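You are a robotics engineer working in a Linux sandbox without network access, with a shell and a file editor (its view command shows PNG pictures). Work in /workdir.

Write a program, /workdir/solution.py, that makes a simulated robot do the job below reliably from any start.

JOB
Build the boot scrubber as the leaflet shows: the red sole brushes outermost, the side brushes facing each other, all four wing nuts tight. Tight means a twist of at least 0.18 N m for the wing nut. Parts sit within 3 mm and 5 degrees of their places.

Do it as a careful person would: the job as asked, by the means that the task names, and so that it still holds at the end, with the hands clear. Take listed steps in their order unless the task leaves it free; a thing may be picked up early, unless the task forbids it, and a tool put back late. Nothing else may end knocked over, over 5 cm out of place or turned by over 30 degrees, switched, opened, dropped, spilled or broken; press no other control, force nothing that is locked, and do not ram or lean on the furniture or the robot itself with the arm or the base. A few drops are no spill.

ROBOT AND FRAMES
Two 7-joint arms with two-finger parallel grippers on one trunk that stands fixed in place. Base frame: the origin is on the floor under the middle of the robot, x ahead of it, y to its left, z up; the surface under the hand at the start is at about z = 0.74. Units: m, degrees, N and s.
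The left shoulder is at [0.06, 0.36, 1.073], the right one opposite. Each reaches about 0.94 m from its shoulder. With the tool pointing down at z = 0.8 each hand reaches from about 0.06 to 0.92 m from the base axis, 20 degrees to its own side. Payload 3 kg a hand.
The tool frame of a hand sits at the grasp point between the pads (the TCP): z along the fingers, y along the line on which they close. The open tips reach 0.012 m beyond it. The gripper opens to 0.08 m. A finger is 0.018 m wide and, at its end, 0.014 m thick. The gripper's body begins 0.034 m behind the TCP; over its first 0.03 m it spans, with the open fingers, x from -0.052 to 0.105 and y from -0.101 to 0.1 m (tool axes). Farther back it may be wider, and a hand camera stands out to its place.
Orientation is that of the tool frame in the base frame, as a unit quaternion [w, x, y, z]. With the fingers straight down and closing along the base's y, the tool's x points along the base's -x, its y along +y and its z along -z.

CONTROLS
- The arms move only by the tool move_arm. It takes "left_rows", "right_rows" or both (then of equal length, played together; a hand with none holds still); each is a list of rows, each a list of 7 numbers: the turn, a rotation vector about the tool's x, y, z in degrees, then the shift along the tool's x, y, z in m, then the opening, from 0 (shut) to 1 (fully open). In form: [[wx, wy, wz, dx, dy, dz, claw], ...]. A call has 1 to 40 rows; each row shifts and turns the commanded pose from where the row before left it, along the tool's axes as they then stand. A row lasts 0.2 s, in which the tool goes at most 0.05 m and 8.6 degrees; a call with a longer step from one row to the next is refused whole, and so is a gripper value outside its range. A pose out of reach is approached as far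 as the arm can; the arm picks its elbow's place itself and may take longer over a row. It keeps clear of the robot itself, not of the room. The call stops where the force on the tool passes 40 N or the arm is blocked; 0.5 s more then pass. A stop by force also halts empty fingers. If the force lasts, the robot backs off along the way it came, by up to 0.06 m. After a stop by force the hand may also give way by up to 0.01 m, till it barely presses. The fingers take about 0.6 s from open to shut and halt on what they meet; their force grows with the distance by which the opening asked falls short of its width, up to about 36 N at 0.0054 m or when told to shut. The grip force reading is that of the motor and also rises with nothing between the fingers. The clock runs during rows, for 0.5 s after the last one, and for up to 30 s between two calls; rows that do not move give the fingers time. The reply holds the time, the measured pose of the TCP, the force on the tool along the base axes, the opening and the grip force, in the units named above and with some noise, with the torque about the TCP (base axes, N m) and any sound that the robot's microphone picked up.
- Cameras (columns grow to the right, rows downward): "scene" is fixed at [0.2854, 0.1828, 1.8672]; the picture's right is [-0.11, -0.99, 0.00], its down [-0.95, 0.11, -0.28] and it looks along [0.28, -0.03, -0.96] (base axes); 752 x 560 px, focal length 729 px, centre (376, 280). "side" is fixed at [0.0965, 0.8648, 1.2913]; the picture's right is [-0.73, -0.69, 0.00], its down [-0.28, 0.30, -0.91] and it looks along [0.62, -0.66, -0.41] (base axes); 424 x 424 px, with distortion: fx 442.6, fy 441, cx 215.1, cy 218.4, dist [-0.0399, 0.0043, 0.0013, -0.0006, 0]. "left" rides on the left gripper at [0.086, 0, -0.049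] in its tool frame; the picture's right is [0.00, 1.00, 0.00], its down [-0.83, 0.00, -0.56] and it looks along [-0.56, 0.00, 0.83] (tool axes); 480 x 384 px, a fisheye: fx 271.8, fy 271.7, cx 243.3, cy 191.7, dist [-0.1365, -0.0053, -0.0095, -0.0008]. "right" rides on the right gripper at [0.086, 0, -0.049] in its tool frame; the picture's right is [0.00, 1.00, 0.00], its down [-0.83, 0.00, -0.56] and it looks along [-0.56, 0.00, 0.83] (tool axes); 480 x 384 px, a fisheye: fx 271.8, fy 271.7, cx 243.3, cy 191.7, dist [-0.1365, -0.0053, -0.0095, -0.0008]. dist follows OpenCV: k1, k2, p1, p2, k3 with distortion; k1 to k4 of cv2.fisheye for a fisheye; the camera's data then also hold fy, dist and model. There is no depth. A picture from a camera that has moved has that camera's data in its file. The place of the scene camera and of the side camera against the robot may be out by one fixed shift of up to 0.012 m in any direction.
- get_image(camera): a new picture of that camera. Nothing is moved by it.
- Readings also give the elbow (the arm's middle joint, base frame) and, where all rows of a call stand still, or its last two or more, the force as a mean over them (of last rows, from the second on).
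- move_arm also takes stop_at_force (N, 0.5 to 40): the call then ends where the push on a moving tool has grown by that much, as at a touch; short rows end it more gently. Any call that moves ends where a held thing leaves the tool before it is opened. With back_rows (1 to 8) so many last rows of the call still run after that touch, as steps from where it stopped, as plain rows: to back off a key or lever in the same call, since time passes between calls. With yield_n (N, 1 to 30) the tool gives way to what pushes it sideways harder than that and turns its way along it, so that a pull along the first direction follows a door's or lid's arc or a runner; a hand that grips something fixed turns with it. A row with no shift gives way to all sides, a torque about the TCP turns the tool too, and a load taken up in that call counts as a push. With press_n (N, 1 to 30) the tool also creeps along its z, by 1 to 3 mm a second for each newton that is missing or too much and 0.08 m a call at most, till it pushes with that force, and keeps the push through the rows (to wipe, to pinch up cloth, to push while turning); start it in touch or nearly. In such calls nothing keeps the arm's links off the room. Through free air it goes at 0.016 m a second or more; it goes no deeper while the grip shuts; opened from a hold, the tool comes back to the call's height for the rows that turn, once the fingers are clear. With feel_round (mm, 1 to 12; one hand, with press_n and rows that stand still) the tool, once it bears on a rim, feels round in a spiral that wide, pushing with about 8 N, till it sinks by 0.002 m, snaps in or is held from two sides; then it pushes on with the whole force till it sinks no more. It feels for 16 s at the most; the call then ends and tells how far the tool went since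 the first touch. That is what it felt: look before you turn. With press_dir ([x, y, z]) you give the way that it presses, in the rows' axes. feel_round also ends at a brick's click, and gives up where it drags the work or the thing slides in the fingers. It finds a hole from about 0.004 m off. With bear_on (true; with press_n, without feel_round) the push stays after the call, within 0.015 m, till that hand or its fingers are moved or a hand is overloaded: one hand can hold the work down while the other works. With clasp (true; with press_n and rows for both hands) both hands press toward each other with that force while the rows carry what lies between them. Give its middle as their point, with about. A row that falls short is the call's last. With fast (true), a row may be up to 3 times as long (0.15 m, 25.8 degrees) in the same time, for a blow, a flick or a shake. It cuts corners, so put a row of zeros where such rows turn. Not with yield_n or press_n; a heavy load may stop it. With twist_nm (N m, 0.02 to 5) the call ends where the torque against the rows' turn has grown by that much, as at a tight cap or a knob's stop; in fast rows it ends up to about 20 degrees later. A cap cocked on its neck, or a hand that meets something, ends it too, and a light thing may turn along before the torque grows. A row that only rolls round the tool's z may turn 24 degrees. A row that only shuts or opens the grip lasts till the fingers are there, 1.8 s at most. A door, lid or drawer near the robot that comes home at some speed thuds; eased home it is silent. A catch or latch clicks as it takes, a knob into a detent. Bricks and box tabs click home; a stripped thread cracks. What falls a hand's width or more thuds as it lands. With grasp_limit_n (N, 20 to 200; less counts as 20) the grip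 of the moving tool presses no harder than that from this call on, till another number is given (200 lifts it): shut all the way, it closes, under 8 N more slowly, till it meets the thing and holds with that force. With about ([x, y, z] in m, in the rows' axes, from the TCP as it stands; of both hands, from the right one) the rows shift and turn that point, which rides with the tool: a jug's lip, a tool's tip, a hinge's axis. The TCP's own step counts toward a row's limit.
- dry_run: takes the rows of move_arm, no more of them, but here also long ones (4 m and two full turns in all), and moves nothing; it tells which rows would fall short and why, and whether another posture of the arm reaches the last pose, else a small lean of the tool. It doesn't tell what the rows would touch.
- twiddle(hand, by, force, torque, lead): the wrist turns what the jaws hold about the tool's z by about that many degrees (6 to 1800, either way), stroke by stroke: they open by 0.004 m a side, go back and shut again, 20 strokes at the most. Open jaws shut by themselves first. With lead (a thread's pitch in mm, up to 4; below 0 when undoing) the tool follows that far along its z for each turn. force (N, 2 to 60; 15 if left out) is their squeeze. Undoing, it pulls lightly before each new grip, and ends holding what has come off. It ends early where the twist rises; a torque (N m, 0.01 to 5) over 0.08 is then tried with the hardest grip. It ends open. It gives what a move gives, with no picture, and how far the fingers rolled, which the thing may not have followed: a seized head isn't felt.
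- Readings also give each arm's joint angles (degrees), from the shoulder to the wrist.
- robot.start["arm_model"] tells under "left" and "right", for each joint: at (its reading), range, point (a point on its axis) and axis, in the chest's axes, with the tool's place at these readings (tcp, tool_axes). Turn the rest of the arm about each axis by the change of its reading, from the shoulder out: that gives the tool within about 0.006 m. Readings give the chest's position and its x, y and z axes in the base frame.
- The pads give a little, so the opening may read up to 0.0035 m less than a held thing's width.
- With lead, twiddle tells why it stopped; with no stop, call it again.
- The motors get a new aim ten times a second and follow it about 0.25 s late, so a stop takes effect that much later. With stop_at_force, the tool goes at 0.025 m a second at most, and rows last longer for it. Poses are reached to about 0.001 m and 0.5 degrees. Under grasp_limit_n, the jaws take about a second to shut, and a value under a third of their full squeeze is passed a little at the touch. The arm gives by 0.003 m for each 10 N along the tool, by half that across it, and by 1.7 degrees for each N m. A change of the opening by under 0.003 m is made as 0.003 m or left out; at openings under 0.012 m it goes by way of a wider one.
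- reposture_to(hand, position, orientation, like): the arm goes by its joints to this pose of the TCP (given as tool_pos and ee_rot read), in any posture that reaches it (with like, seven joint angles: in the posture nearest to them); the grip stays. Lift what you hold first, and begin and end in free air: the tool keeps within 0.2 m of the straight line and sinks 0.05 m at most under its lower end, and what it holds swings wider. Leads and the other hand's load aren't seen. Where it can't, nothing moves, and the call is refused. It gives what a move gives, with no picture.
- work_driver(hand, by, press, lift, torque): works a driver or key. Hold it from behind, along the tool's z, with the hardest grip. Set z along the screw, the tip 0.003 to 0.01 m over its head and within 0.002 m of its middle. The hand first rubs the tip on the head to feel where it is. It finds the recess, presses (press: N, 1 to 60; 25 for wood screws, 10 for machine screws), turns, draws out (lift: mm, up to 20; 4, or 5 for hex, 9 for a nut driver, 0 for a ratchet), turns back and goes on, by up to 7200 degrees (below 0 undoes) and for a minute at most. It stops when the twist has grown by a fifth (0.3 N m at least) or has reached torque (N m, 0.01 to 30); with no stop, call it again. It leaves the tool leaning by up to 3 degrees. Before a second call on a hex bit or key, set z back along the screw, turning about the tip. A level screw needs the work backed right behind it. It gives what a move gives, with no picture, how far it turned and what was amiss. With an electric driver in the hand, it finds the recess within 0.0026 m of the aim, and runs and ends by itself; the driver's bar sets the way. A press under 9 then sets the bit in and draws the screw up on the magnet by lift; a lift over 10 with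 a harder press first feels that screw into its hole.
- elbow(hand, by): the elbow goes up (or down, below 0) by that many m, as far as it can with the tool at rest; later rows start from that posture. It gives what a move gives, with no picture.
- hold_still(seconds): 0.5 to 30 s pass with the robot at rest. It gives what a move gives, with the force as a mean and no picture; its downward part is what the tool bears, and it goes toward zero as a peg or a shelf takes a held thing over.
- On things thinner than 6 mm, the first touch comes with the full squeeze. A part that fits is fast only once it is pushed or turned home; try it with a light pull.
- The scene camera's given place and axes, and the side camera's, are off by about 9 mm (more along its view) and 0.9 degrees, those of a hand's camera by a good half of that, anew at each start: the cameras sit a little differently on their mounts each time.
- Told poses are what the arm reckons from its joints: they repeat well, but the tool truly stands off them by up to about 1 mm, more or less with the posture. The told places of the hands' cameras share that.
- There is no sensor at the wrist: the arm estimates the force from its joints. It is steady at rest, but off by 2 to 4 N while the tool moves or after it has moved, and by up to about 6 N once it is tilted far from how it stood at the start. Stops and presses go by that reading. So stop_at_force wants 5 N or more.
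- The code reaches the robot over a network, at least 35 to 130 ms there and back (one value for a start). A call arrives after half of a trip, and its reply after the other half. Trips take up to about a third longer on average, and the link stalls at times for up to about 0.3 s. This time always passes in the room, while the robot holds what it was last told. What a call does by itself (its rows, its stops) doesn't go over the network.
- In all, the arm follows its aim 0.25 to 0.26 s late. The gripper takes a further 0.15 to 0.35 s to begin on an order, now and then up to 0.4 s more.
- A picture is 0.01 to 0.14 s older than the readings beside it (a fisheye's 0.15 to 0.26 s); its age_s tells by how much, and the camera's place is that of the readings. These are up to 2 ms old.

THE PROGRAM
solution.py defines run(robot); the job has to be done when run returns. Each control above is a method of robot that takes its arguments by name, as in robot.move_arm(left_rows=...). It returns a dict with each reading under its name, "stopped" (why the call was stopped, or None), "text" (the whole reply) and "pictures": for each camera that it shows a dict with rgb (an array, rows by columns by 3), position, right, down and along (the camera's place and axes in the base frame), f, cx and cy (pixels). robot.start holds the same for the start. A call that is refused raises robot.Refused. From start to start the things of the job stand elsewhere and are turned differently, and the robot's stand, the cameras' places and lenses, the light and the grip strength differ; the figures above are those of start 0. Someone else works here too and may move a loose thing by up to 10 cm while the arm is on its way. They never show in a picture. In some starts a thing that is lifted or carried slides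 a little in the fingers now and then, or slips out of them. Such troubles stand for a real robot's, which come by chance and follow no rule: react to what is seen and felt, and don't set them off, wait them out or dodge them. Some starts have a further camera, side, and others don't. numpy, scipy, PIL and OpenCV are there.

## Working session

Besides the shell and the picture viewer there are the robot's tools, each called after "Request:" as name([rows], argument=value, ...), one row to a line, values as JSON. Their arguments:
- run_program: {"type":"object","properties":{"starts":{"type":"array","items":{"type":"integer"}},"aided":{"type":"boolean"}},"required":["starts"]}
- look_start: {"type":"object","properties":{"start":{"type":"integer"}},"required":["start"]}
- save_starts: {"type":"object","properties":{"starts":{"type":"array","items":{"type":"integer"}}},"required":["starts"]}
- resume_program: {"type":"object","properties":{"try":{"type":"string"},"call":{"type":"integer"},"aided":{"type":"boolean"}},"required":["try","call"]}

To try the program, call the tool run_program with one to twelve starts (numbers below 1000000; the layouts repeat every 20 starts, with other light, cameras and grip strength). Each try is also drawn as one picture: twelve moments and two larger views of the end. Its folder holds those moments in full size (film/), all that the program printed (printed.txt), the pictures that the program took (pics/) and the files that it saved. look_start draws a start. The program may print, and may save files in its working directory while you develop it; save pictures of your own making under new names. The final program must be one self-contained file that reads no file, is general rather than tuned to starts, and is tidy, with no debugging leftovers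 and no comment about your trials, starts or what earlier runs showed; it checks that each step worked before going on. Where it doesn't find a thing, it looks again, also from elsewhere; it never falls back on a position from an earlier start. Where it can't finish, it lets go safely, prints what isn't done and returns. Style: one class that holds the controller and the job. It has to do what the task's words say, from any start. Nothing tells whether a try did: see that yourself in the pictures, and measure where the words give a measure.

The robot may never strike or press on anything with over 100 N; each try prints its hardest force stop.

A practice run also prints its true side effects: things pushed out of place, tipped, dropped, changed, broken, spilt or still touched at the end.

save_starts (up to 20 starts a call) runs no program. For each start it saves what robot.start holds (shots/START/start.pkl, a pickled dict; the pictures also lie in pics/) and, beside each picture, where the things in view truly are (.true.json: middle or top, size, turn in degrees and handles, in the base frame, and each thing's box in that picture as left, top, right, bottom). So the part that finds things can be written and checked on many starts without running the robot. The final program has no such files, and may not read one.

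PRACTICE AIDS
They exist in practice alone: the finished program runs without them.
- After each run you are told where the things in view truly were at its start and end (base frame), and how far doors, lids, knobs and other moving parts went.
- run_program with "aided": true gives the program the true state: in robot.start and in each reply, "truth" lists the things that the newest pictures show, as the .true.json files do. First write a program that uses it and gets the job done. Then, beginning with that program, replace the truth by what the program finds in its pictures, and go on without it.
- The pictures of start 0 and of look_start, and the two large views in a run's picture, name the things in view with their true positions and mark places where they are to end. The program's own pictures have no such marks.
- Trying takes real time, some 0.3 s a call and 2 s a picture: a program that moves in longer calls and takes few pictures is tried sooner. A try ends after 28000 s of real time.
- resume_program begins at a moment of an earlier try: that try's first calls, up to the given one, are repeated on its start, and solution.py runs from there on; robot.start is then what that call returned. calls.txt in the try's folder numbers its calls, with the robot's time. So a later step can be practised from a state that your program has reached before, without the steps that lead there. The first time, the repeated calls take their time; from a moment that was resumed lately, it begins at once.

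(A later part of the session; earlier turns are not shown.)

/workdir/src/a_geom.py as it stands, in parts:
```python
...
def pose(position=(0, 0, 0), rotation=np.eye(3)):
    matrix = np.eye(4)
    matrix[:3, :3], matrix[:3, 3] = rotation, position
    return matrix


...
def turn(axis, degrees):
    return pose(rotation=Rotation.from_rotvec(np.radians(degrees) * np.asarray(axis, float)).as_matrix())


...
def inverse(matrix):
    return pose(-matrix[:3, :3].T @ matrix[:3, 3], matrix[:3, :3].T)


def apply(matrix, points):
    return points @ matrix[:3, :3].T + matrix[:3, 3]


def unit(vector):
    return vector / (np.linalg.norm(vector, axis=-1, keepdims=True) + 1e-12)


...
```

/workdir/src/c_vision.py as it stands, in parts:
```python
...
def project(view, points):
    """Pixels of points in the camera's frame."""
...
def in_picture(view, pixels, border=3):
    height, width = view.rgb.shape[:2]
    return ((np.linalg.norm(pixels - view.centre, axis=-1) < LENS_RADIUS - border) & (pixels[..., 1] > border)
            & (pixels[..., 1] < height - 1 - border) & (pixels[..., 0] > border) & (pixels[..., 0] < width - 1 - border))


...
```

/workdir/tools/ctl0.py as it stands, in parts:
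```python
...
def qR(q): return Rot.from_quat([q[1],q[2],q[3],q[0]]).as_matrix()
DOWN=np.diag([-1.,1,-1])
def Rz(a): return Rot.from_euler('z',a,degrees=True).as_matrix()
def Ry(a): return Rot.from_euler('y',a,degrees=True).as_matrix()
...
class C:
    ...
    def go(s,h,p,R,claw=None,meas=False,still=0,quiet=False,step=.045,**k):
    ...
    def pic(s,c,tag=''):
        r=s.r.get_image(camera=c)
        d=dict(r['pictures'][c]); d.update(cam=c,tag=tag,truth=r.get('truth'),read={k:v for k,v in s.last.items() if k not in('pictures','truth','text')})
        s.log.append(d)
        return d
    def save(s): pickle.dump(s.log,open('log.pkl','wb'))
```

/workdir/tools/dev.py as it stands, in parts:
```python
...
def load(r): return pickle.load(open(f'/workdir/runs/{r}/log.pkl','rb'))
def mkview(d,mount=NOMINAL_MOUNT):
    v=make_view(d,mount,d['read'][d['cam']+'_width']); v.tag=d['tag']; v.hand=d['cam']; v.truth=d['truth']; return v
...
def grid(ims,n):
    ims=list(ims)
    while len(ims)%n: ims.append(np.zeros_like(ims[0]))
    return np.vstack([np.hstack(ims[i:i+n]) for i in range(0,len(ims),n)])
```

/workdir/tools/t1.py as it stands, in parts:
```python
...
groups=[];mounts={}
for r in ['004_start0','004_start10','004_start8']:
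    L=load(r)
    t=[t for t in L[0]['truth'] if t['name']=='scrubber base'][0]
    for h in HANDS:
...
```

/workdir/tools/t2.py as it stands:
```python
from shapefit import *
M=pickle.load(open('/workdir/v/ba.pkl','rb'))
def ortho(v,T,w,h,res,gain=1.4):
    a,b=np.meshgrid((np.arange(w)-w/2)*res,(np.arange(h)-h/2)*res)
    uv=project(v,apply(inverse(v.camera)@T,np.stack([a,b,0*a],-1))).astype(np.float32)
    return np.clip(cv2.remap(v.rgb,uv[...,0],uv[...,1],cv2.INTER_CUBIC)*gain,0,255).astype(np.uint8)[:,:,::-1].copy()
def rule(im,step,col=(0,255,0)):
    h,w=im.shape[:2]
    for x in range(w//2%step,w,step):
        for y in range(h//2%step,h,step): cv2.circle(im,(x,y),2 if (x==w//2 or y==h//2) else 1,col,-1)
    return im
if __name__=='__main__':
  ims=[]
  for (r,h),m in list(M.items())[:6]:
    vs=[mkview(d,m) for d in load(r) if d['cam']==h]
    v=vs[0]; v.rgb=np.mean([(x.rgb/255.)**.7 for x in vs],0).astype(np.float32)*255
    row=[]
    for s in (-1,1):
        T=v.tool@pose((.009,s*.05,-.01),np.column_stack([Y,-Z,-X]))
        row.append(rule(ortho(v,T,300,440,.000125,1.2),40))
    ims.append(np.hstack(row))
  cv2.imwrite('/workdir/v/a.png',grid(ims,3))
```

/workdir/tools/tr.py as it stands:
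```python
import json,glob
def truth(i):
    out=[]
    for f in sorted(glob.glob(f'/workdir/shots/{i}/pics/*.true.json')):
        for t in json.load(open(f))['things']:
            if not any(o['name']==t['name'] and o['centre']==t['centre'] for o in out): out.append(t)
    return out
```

View /workdir/v/a.png

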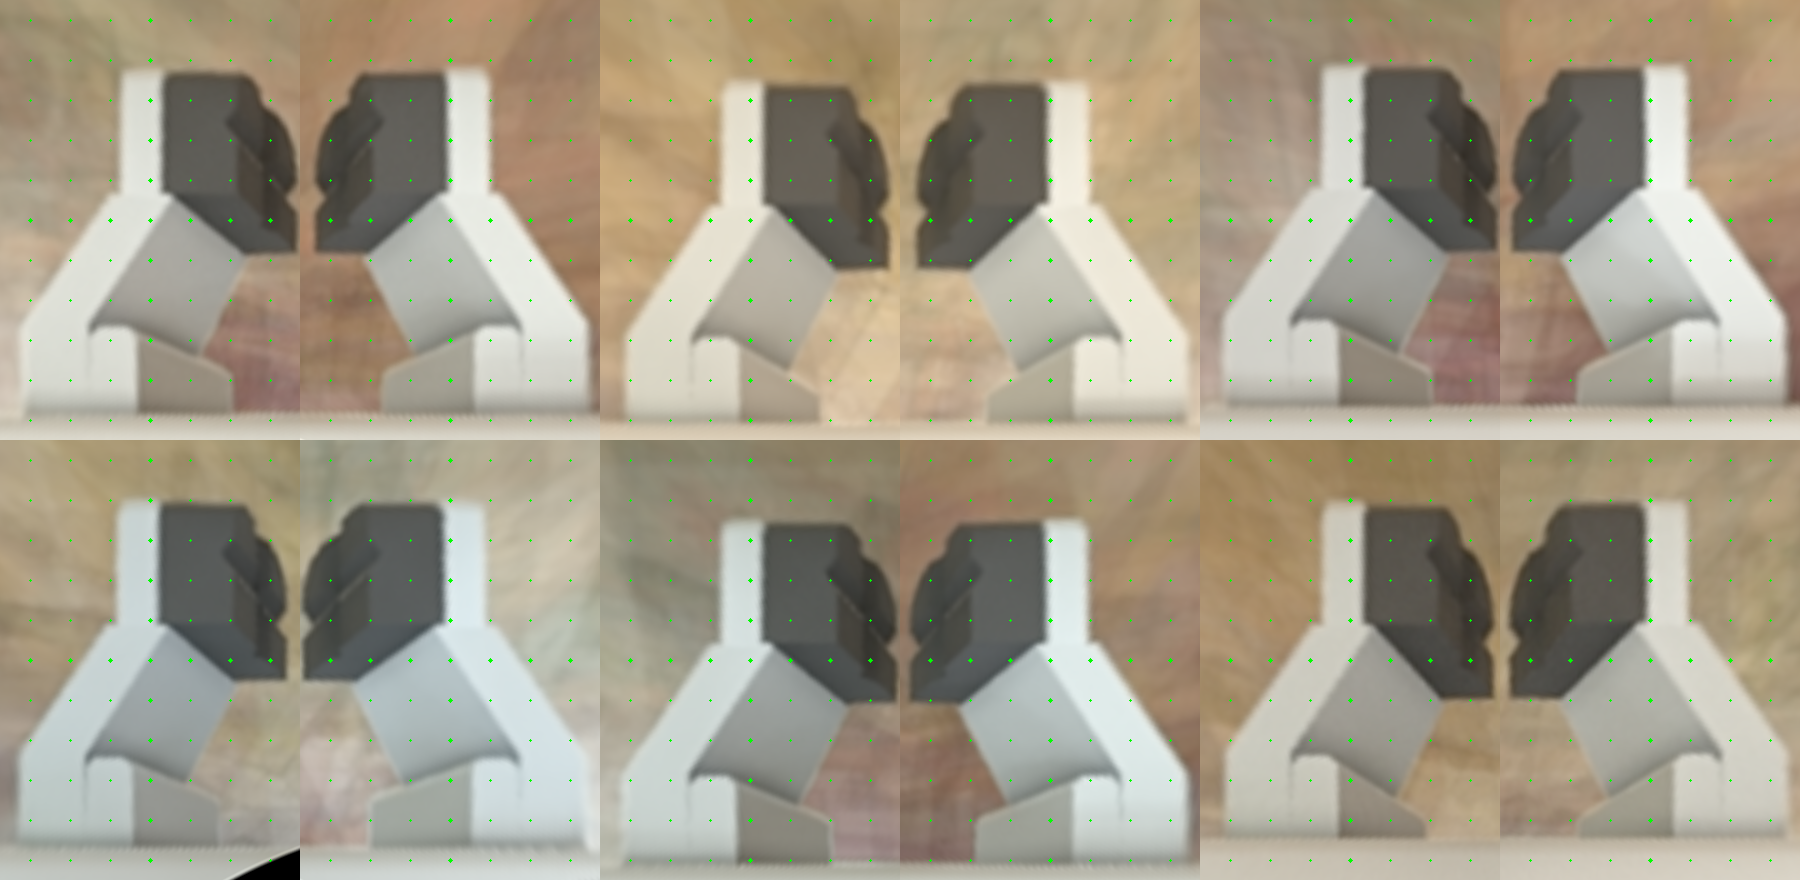

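```bash
cd /workdir; cat > tools/t3.py <<'E'
from t2 import *
ims=[]
for r in ['004_start0','004_start10','004_start1']:
    L=load(r); vs=[mkview(d,M[(r,'right')]) for d in L if d['cam']=='right']
    for t in L[0]['truth']:
        if t['name']!='wing nut': continue
        c=np.array(t['centre'])
        cand=[v for v in vs if in_picture(v,project(v,apply(inverse(v.camera),c)),30) and project(v,apply(inverse(v.camera),c))[1]<260]
        cand.sort(key=lambda v:np.linalg.norm(v.camera[:3,3]-c)/max(.2,unit(v.camera[:3,3]-c)[2])**2)
        for v in cand[:2]:
            z=c[2]+(.0015 if t['tilt']>45 else .001)
            im=rule(ortho(v,pose((c[0],c[1],z))@turn(Z,t['yaw'])@turn(X,180),300,300,.0001667,1.5),30)
            cv2.putText(im,f"t{t['tilt']} d{np.linalg.norm(v.camera[:3,3]-c):.2f} {np.degrees(np.arccos(unit(v.camera[:3,3]-c)[2])):.0f}",(3,14),0,.5,(255,255,255))
            ims.append(im)
cv2.imwrite('/workdir/v/a.png',grid(ims,6))
E
cd tools; python3 t3.py
```

```text
(no output)
```

View /workdir/v/a.png

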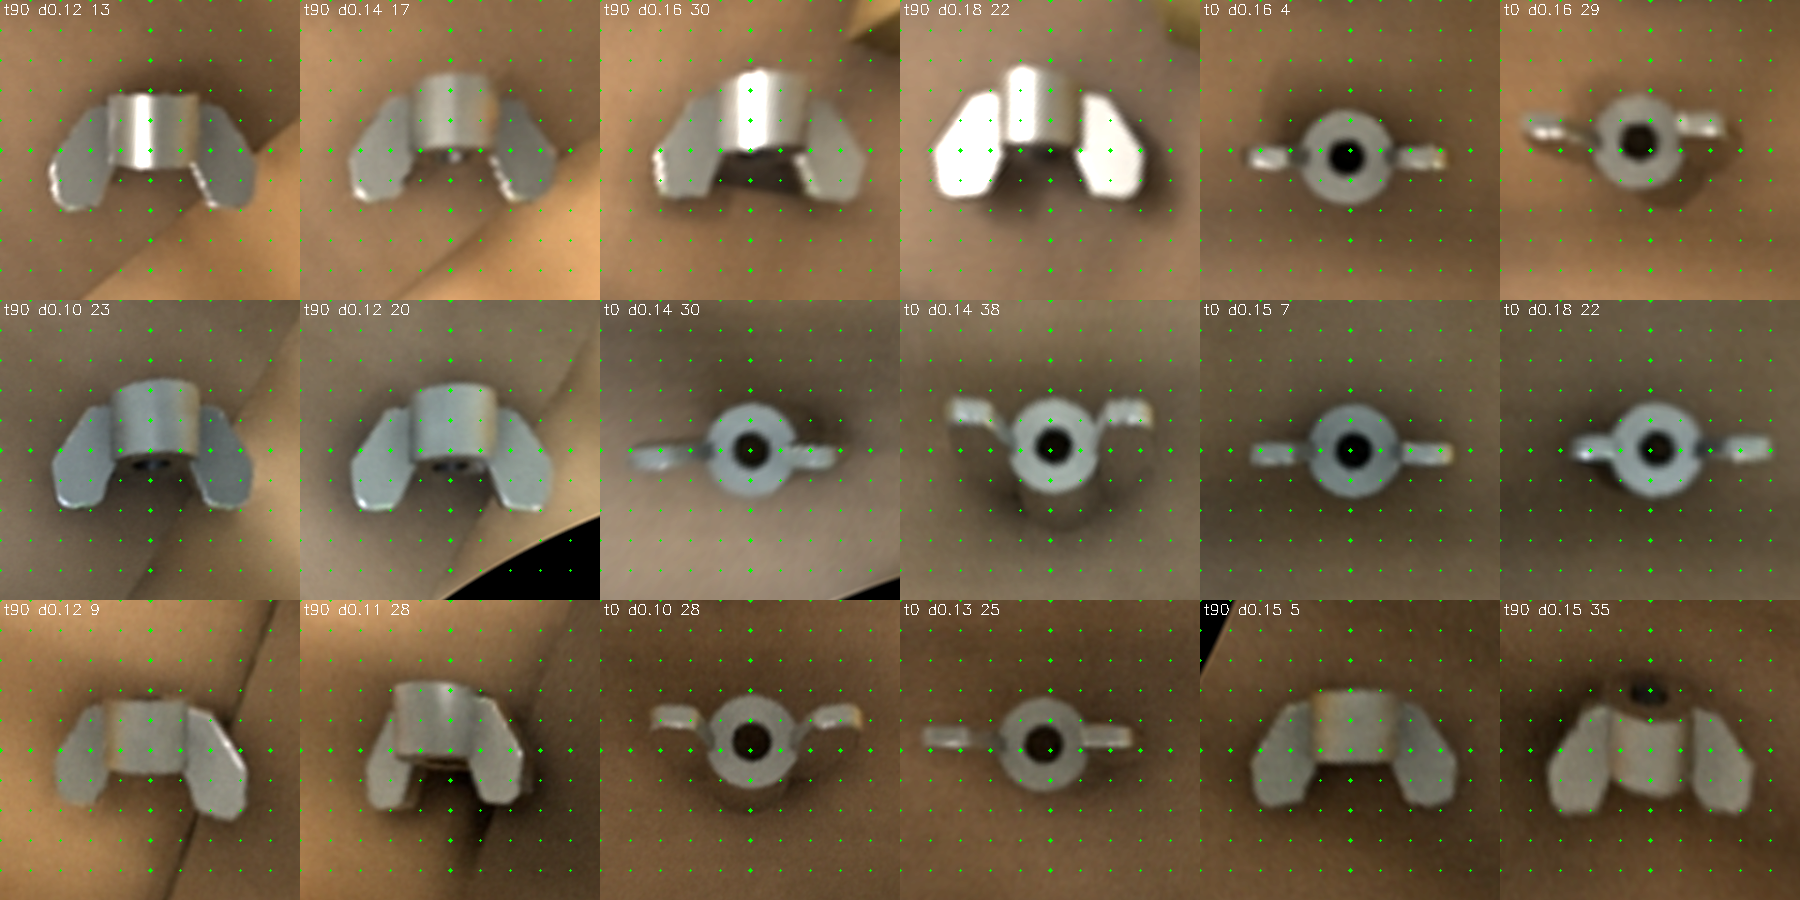

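```bash
cd /workdir; cat > tools/t4.py <<'E'
from t2 import *
def best(vs,c,n=1,d=None):
    cand=[v for v in vs if in_picture(v,project(v,apply(inverse(v.camera),c)),30) and project(v,apply(inverse(v.camera),c))[1]<260]
    cand.sort(key=lambda v:np.linalg.norm(v.camera[:3,3]-c)/max(.05,unit(v.camera[:3,3]-c)@(Z if d is None else d))**2)
    return cand[:n]
if __name__=='__main__':
  ims=[]
  for r in ['004_start0','004_start10']:
    L=load(r); vs=[mkview(d,M[(r,d['cam'])]) for d in L if d['cam']!='scene']
    seen=set()
    for t in L[0]['truth']:
        key=(t['name'],t['tilt']>45)
        if t['name'] in('wing nut','scrubber base','spacer') or key in seen: continue
        if r.endswith('10') and t['name'] not in('side brush','soft sole brush','clamp bar'): continue
        seen.add(key)
        c=np.array(t['centre']); z=t['foot_top_z'][1] if ('sole' not in t['name'] or t['tilt']>45) else c[2]-.004
        v=best(vs,c)[0]
        yaw=t['yaw']+(0 if 'sole' in t['name'] else 90)
        im=rule(ortho(v,pose((c[0],c[1],z))@turn(Z,yaw)@turn(X,180),880,280,.00025,1.5),20)
        cv2.putText(im,f"{t['name']} t{t['tilt']} d{np.linalg.norm(v.camera[:3,3]-c):.2f} {np.degrees(np.arccos(unit(v.camera[:3,3]-c)[2])):.0f}",(3,14),0,.5,(255,255,255))
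        ims.append(im)
  cv2.imwrite('/workdir/v/a.png',grid(ims,2))
E
cd tools; python3 t4.py
```

```text
(no output)
```

View /workdir/v/a.png

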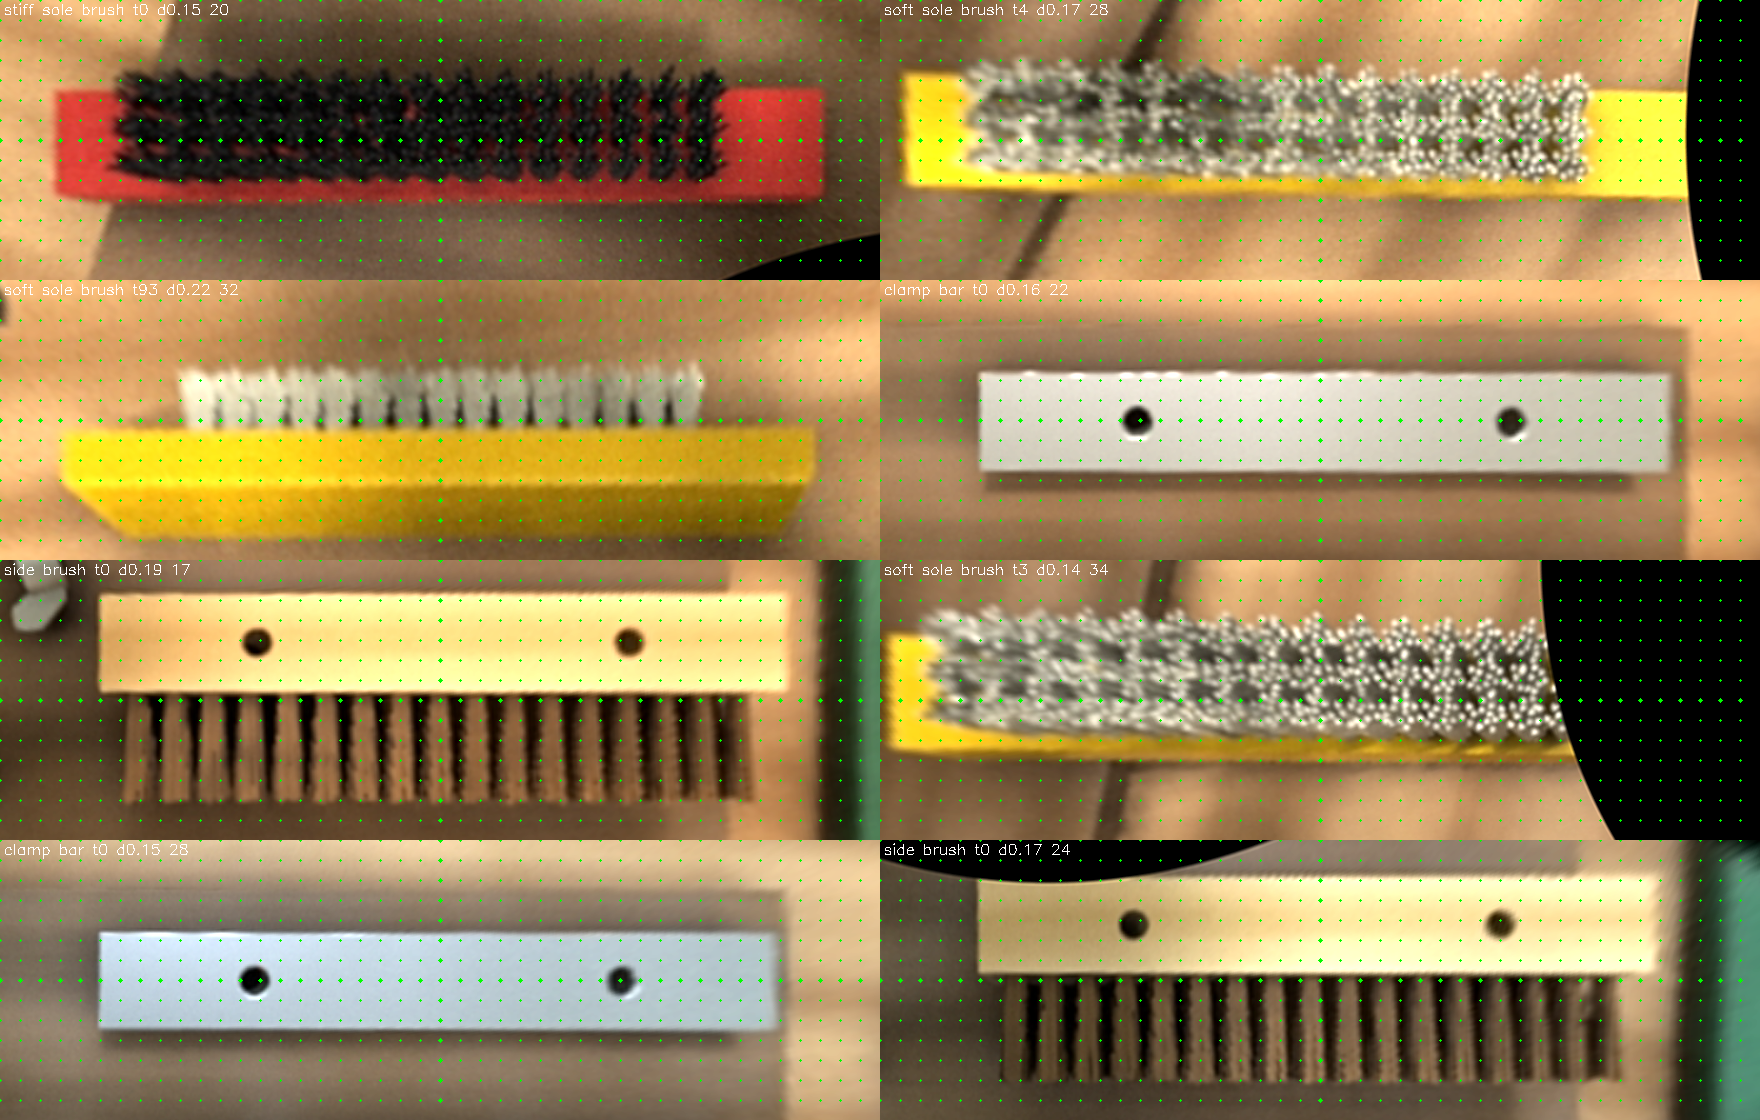

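```bash
cd /workdir; python3 -c "
import sys; sys.path.insert(0,'tools')
from tr import truth
import collections, numpy as np
print(collections.Counter((t['tilt'],round((t['foot_top_z'][1]-t['foot_top_z'][0])*1000)) for i in range(20) for t in truth(i) if t['name']=='wing nut'))
S={'L':np.array([.06,.36]),'R':np.array([.06,-.36])}
for i in range(20):
    T=truth(i); b=[t for t in T if t['name']=='scrubber base'][0]; a=np.radians(b['yaw']); R=np.array([[np.cos(a),-np.sin(a)],[np.sin(a),np.cos(a)]])
    d=lambda p,h:int(np.linalg.norm(b['centre'][:2]+R@p-S[h])*1000)
    far=[(t['name'][:6],int(min(np.linalg.norm(t['centre'][:2]-S[h]) for h in S)*1000)) for t in T if min(np.linalg.norm(t['centre'][:2]-S[h]) for h in S)>.78]
    print(i,'studs L',[d(np.array([x,y]),'L') for x in(-.085,.085) for y in(-.046,.046)],'R',[d(np.array([x,y]),'R') for x in(-.085,.085) for y in(-.046,.046)],'slots L',max(d(np.array([0,y]),'L') for y in(-.069,.069)),far)
"; python3 -c "
import pickle, cv2, numpy as np
ims=[]
for i in range(12,20):
    s=pickle.load(open(f'/workdir/shots/{i}/start.pkl','rb'))
    im=cv2.resize(s['pictures']['scene']['rgb'][:,:,::-1],None,fx=.64,fy=.64,interpolation=cv2.INTER_AREA)
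    cv2.putText(im,str(i),(10,40),0,1.3,(0,255,255),3); ims.append(im)
cv2.imwrite('/workdir/v/a.png',np.vstack([np.hstack(ims[:4]),np.hstack(ims[4:])]))"
```

```text
Counter({(90, 14): 32, (0, 19): 24, (90, 25): 2, (90, 21): 1, (137, 24): 1})
0 studs L [606, 693, 684, 762] R [764, 834, 662, 743] slots L 744 [('soft s', 814)]
1 studs L [910, 940, 749, 786] R [856, 812, 716, 663] slots L 872 [('soft s', 790), ('side b', 788), ('spacer', 812), ('spacer', 860)]
2 studs L [589, 676, 667, 745] R [700, 766, 588, 664] slots L 728 []
3 studs L [630, 715, 713, 790] R [741, 813, 645, 727] slots L 769 []
4 studs L [670, 686, 501, 523] R [803, 734, 709, 630] slots L 611 []
5 studs L [614, 693, 721, 789] R [655, 732, 572, 658] slots L 757 []
6 studs L [615, 701, 695, 773] R [766, 838, 669, 751] slots L 754 [('soft s', 782), ('spacer', 801)]
7 studs L [582, 667, 669, 744] R [700, 770, 596, 676] slots L 722 []
8 studs L [647, 730, 744, 816] R [701, 777, 617, 703] slots L 789 [('side b', 792), ('spacer', 780), ('wing n', 799)]
9 studs L [659, 615, 808, 772] R [670, 725, 817, 863] slots L 743 []
10 studs L [797, 833, 640, 684] R [838, 793, 700, 646] slots L 769 [('spacer', 784)]
11 studs L [731, 785, 595, 660] R [812, 782, 658, 620] slots L 736 []
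12 studs L [673, 621, 814, 771] R [612, 663, 764, 805] slots L 755 []
13 studs L [590, 676, 674, 750] R [695, 763, 588, 667] slots L 730 []
14 studs L [654, 743, 725, 805] R [752, 821, 648, 727] slots L 791 []
15 studs L [554, 643, 624, 704] R [764, 829, 649, 725] slots L 690 []
16 studs L [620, 691, 744, 804] R [618, 700, 555, 645] slots L 762 []
17 studs L [604, 685, 706, 776] R [661, 735, 571, 656] slots L 746 []
18 studs L [726, 790, 610, 685] R [759, 738, 597, 571] slots L 753 [('spacer', 789)]
19 studs L [653, 735, 750, 822] R [690, 766, 606, 692] slots L 795 []
```

View /workdir/v/a.png

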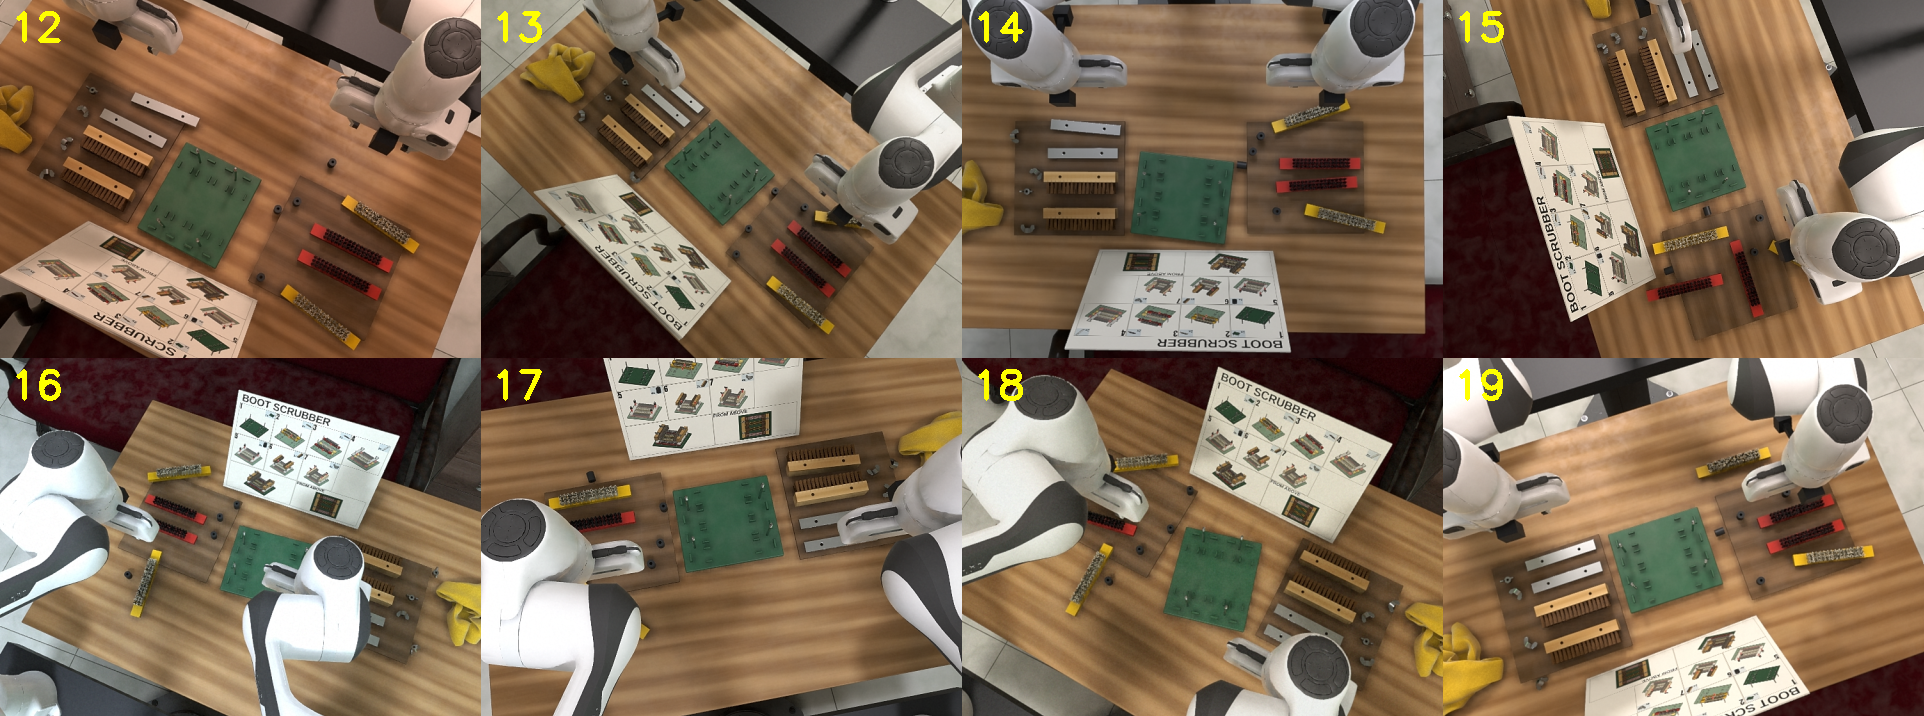

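```bash
cd /workdir; cat > solution.py <<'E'
import sys; sys.path.insert(0,'/workdir/tools')
from ctl0 import *
def run(robot):
    sys.stdout=open('out.txt','w')
    c=C(robot); h='right'
    def base():
        t=[t for t in c.pic('scene')['truth'] if t['name']=='scrubber base'][0]; print(t['centre'],t['yaw']); return np.array(t['centre']),t['yaw']
    c.go('left',[.45,.45,1.05],DOWN)
    for claw,R in ((1,DOWN),(0,DOWN),(.4,Ry(40)@DOWN)):
        c.go(h,[.45,-.2,.77],R,claw,still=2)
        c.go(h,[.45,-.2,.74],R,stop_at_force=6,step=.002); print(c.pose(h)[0], c.last['text'][:200].replace('\n','|'))
        c.go(h,[.45,-.2,.80],R)
    b,yaw=base()
    R=Rz(yaw+90)@DOWN
    c.go(h,[.5,-.1,.92],R,1)
    c.go(h,[b[0],b[1],.92],R,1)
    c.go(h,[b[0],b[1],.775],R,1)
    c.go(h,[b[0],b[1],.75],R,1,stop_at_force=8,step=.002); print(c.pose(h)[0])
    p=c.pose(h)[0]
    c.go(h,p+[-.05,0,0],R,1,step=.004,press_n=10); base()
    c.cmd[h]=c.pose(h); p=c.pose(h)[0]
    c.go(h,p+[0,0,.17],R,1)
    b,yaw=base()
    s=b+Rz(yaw)@[.085,-.046,0]; s[2]=.84
    c.go(h,s+[0,0,.06],DOWN,.4); c.go(h,s,DOWN,.4); c.go(h,s,DOWN,0,still=3); 
    c.go(h,s+[-.10,0,0],DOWN,0,step=.006); base()
    c.go(h,s+[-.10,0,0],DOWN,.5,still=3); c.go(h,s+[-.10,0,.1],DOWN,.5); base()
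    c.save(); sys.stdout.flush()
E

```

```text
(no output)
```

Request:
run_program(starts=[2], aided=true)

```text
start 2: the program ran to its end; ended at 44 s after 27 calls; force stops 0; side effects: none; picture: runs/006_start2/film.png
truly, at the start (base frame, m): scrubber base middle [0.626, 0.01, 0.795], turned -96.0 degrees; stiff sole brush middle [0.678, 0.337, 0.765], turned -90.0 degrees; soft sole brush middle [0.478, 0.327, 0.762], turned 149.0 degrees; soft sole brush middle [0.744, 0.337, 0.765], turned -90.0 degrees; stiff sole brush middle [0.612, 0.337, 0.765], turned -90.0 degrees; clamp bar middle [0.534, -0.235, 0.754], turned 0.0 degrees; side brush middle [0.662, -0.235, 0.767], turned 0.0 degrees; clamp bar middle [0.59, -0.235, 0.754], turned 0.0 degrees; side brush middle [0.748, -0.235, 0.767], turned 0.0 degrees; spacer middle [0.546, 0.197, 0.76], turned -90.0 degrees; spacer middle [0.644, 0.208, 0.76], turned 54.0 degrees; spacer middle [0.707, 0.201, 0.76], turned -18.0 degrees; spacer middle [0.796, 0.175, 0.749], turned 92.0 degrees; wing nut middle [0.785, -0.384, 0.756], turned -158.0 degrees; wing nut middle [0.617, -0.37, 0.758], turned -90.0 degrees; wing nut middle [0.683, -0.37, 0.758], turned -90.0 degrees
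truly, at the end (base frame, m): scrubber base middle [0.537, 0.003, 0.795], turned -107.0 degrees; stiff sole brush middle [0.678, 0.337, 0.765], turned -90.0 degrees; soft sole brush middle [0.478, 0.327, 0.762], turned 149.0 degrees; soft sole brush middle [0.744, 0.337, 0.765], turned -90.0 degrees; stiff sole brush middle [0.612, 0.337, 0.765], turned -90.0 degrees; clamp bar middle [0.534, -0.237, 0.754], turned 0.0 degrees; side brush middle [0.661, -0.237, 0.767], turned 0.0 degrees; clamp bar middle [0.59, -0.237, 0.754], turned 0.0 degrees; side brush middle [0.747, -0.236, 0.767], turned 0.0 degrees; spacer middle [0.546, 0.197, 0.76], turned -90.0 degrees; spacer middle [0.644, 0.208, 0.76], turned 54.0 degrees; spacer middle [0.707, 0.201, 0.76], turned -18.0 degrees; spacer middle [0.796, 0.175, 0.749], turned 92.0 degrees; wing nut middle [0.785, -0.385, 0.756], turned -158.0 degrees; wing nut middle [0.617, -0.372, 0.758], turned -90.0 degrees; wing nut middle [0.683, -0.372, 0.758], turned -90.0 degrees
```

```bash
cd /workdir; cat runs/006*/out.txt | cut -c1-330
```

```text
go left 6 [ 450.  450. 1050.] err [-0.4 -0.7  0.2] [-0.11 -0.11  0.  ] None F [1.7, 1.1, 0.8] w 0.08 t 1.6 2.0
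go right 8 [ 450. -200.  770.] err [-0.4 -0.3  0.1] [0.   0.   0.11] None F [-1.1, 1.2, 0.7] w 0.08 t 2.74 4.6
go right 16 [ 450. -200.  740.] err [-0.6 -0.5 12.1] [0. 0. 0.] stopped in row 12 (right hand): the force on the tool changed by as much as was asked; the commanded pose now lies on the row's line, as far along as the tool got F [-1.0, -0.2, 3.0] w 0.08 t 2.06 7.5
[ 0.4494 -0.2005  0.7521] clock: 7.5|left_tool_pos: [0.4495, 0.4493, 1.05]|left_ee_rot: [0.0, 0.0, 1.0, 0.0]|left_contact_force: [2.0, 0.1, 0.6]|left_ft_torque: [-0.15, 0.23, 0.07]|left_width: 0.08|left_grasp_force: 0.0|left_j
go right 2 [ 450. -200.  800.] err [-0.2  0.   0. ] [0.   0.   0.11] None F [0.9, -1.2, 2.2] w 0.08 t 1.16 8.5
go right 1 [ 450. -200.  770.] err [0.2 0.1 0. ] [-0.11  0.34  0.  ] None F [-0.8, 1.1, 3.8] w 0.0 t 0.81 9.7
go right 16 [ 450. -200.  740.] err [-0.3  0.2 12.2] [-0.11  0.34  0.  ] stopped in row 12 (right hand): the force on the tool changed by as much as was asked; the commanded pose now lies on the row's line, as far along as the tool got F [0.2, 0.6, 3.7] w 0.0 t 2.02 12.8
[ 0.4497 -0.1998  0.7522] clock: 12.8|left_tool_pos: [0.4495, 0.4493, 1.05]|left_ee_rot: [0.0, 0.0, 1.0, 0.0]|left_contact_force: [2.0, 1.2, 0.0]|left_ft_torque: [-0.3, 0.1, 0.07]|left_width: 0.08|left_grasp_force: 0.1|left_jo
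go right 2 [ 450. -200.  800.] err [-0.3 -0.3 -0.5] [ 0.11 -0.34  0.  ] None F [0.0, 0.1, 2.2] w 0.0 t 0.98 13.8
go right 6 [ 450. -200.  770.] err [ 0.8 -0.2 -0.2] [ 0.23 -0.27  0.28] None F [-0.8, 1.3, 2.0] w 0.032 t 1.84 16.0
go right 16 [ 450. -200.  740.] err [ 0.5  0.  14.8] [ 0.19 -0.27  0.18] stopped in row 11 (right hand): the force on the tool changed by as much as was asked; the commanded pose now lies on the row's line, as far along as the tool got F [-0.8, 1.9, 2.9] w 0.032 t 2.37 18.7
[ 0.4505 -0.2     0.7548] clock: 18.7|left_tool_pos: [0.4496, 0.4493, 1.05]|left_ee_rot: [0.0, 0.0, 1.0, 0.0]|left_contact_force: [1.7, 0.1, -0.3]|left_ft_torque: [-0.07, 0.12, -0.01]|left_width: 0.08|left_grasp_force: 0.1|lef
go right 2 [ 450. -200.  800.] err [-0.6  0.2  0.1] [-0.23 -0.23 -0.28] None F [-2.1, 2.3, 3.8] w 0.032 t 1.0 19.7
[0.626, 0.01, 0.795] -96.0
go right 6 [ 500. -100.  920.] err [0.1 0.1 0.6] [0.01 0.11 0.04] None F [0.3, 0.6, 1.8] w 0.0799 t 1.73 21.6
go right 4 [626.  10. 920.] err [ 0.9 -0.6  0.5] [-0.1   0.35  0.16] None F [-0.9, -1.2, 3.3] w 0.0799 t 1.05 23.1
go right 4 [626.  10. 775.] err [ 1.1 -0.6  0.4] [0.12 0.11 0.04] None F [-0.9, 1.5, 3.3] w 0.0799 t 1.39 25.2
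go right 13 [626.  10. 750.] err [ 1.1 -0.7 24. ] [0.01 0.11 0.04] stopped in row 5 (right hand): the force on the tool changed by as much as was asked; the commanded pose now lies on the row's line, as far along as the tool got F [-1.1, 1.3, 2.8] w 0.0799 t 1.72 26.8
[0.6271 0.0093 0.774 ]
go right 13 [577.1   9.3 774. ] err [ 6.3 -1.2 -3.7] [ 0.29  1.25 -0.88] None F [14.3, -2.2, 7.2] w 0.0799 t 4.31 30.0
[0.609, 0.009, 0.795] -98.0
go right 4 [583.4   8.1 940.3] err [-9.7  2.2 -6.4] [-0.42 -1.47  0.5 ] None F [-1.3, -0.6, 1.6] w 0.0799 t 1.77 32.2
[0.603, 0.012, 0.795] -97.0
go right 3 [547.  -66.8 900. ] err [-8.4  1.7 -6.3] [-0.46 -1.49  0.69] None F [-1.3, 0.2, 2.3] w 0.0325 t 1.43 34.0
go right 2 [547.  -66.8 840. ] err [-6.1  2.2 -6.4] [-0.46 -1.49  0.69] None F [-1.1, 0.6, 2.1] w 0.0325 t 0.83 35.0
go right 1 [547.  -66.8 840. ] err [-6.7  0.2 -6.5] [-0.23 -1.49  0.57] None F [-0.2, -2.0, 3.0] w 0.0056 t 1.76 36.9
go right 17 [447.  -66.8 840. ] err [-5.6  0.1 -8.4] [-0.46 -1.6   0.69] stopped in row 17 (right hand): the held thing left the tool; the commanded pose is now the measured one F [-1.5, 0.2, 2.2] w 0.0 t 6.16 40.7
[0.537, 0.003, 0.795] -107.0
go right 1 [447.  -66.8 840. ] err [-0.1 -0.  -0.2] [-0.23 -0.23  0.34] None F [-0.1, 1.1, 1.8] w 0.04 t 1.07 42.2
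go right 3 [447.  -66.8 940. ] err [ 0.  -0.5 -0.3] [0.23 0.11 0.23] None F [-1.0, 0.8, 1.7] w 0.04 t 0.85 43.4
[0.537, 0.003, 0.795] -107.0
```

```bash
cd /workdir; cat > tools/t5.py <<'E'
from t2 import *
from ctl0 import qR
L=load('003_start2'); ims=[]
for i,ax in ((0,0),(1,1),(3,1)):
    d=L[i]; v=mkview(d); Tr=pose(d['read']['right_tool_pos'],qR(d['read']['right_ee_rot']))
    if ax==0: T=Tr@pose((.03,0,-.06),np.column_stack([X,Z,-Y]))
    else: T=Tr@pose((-.052 if i==1 else .105,0,-.06),np.column_stack([Y,Z,X]))
    im=rule(ortho(v,T,640 if ax==0 else 500,560,.000333,1.3),30); ims.append(im)
cv2.imwrite('/workdir/v/a.png',np.hstack(ims))
E
cd tools; python3 t5.py
```

```text
(no output)
```

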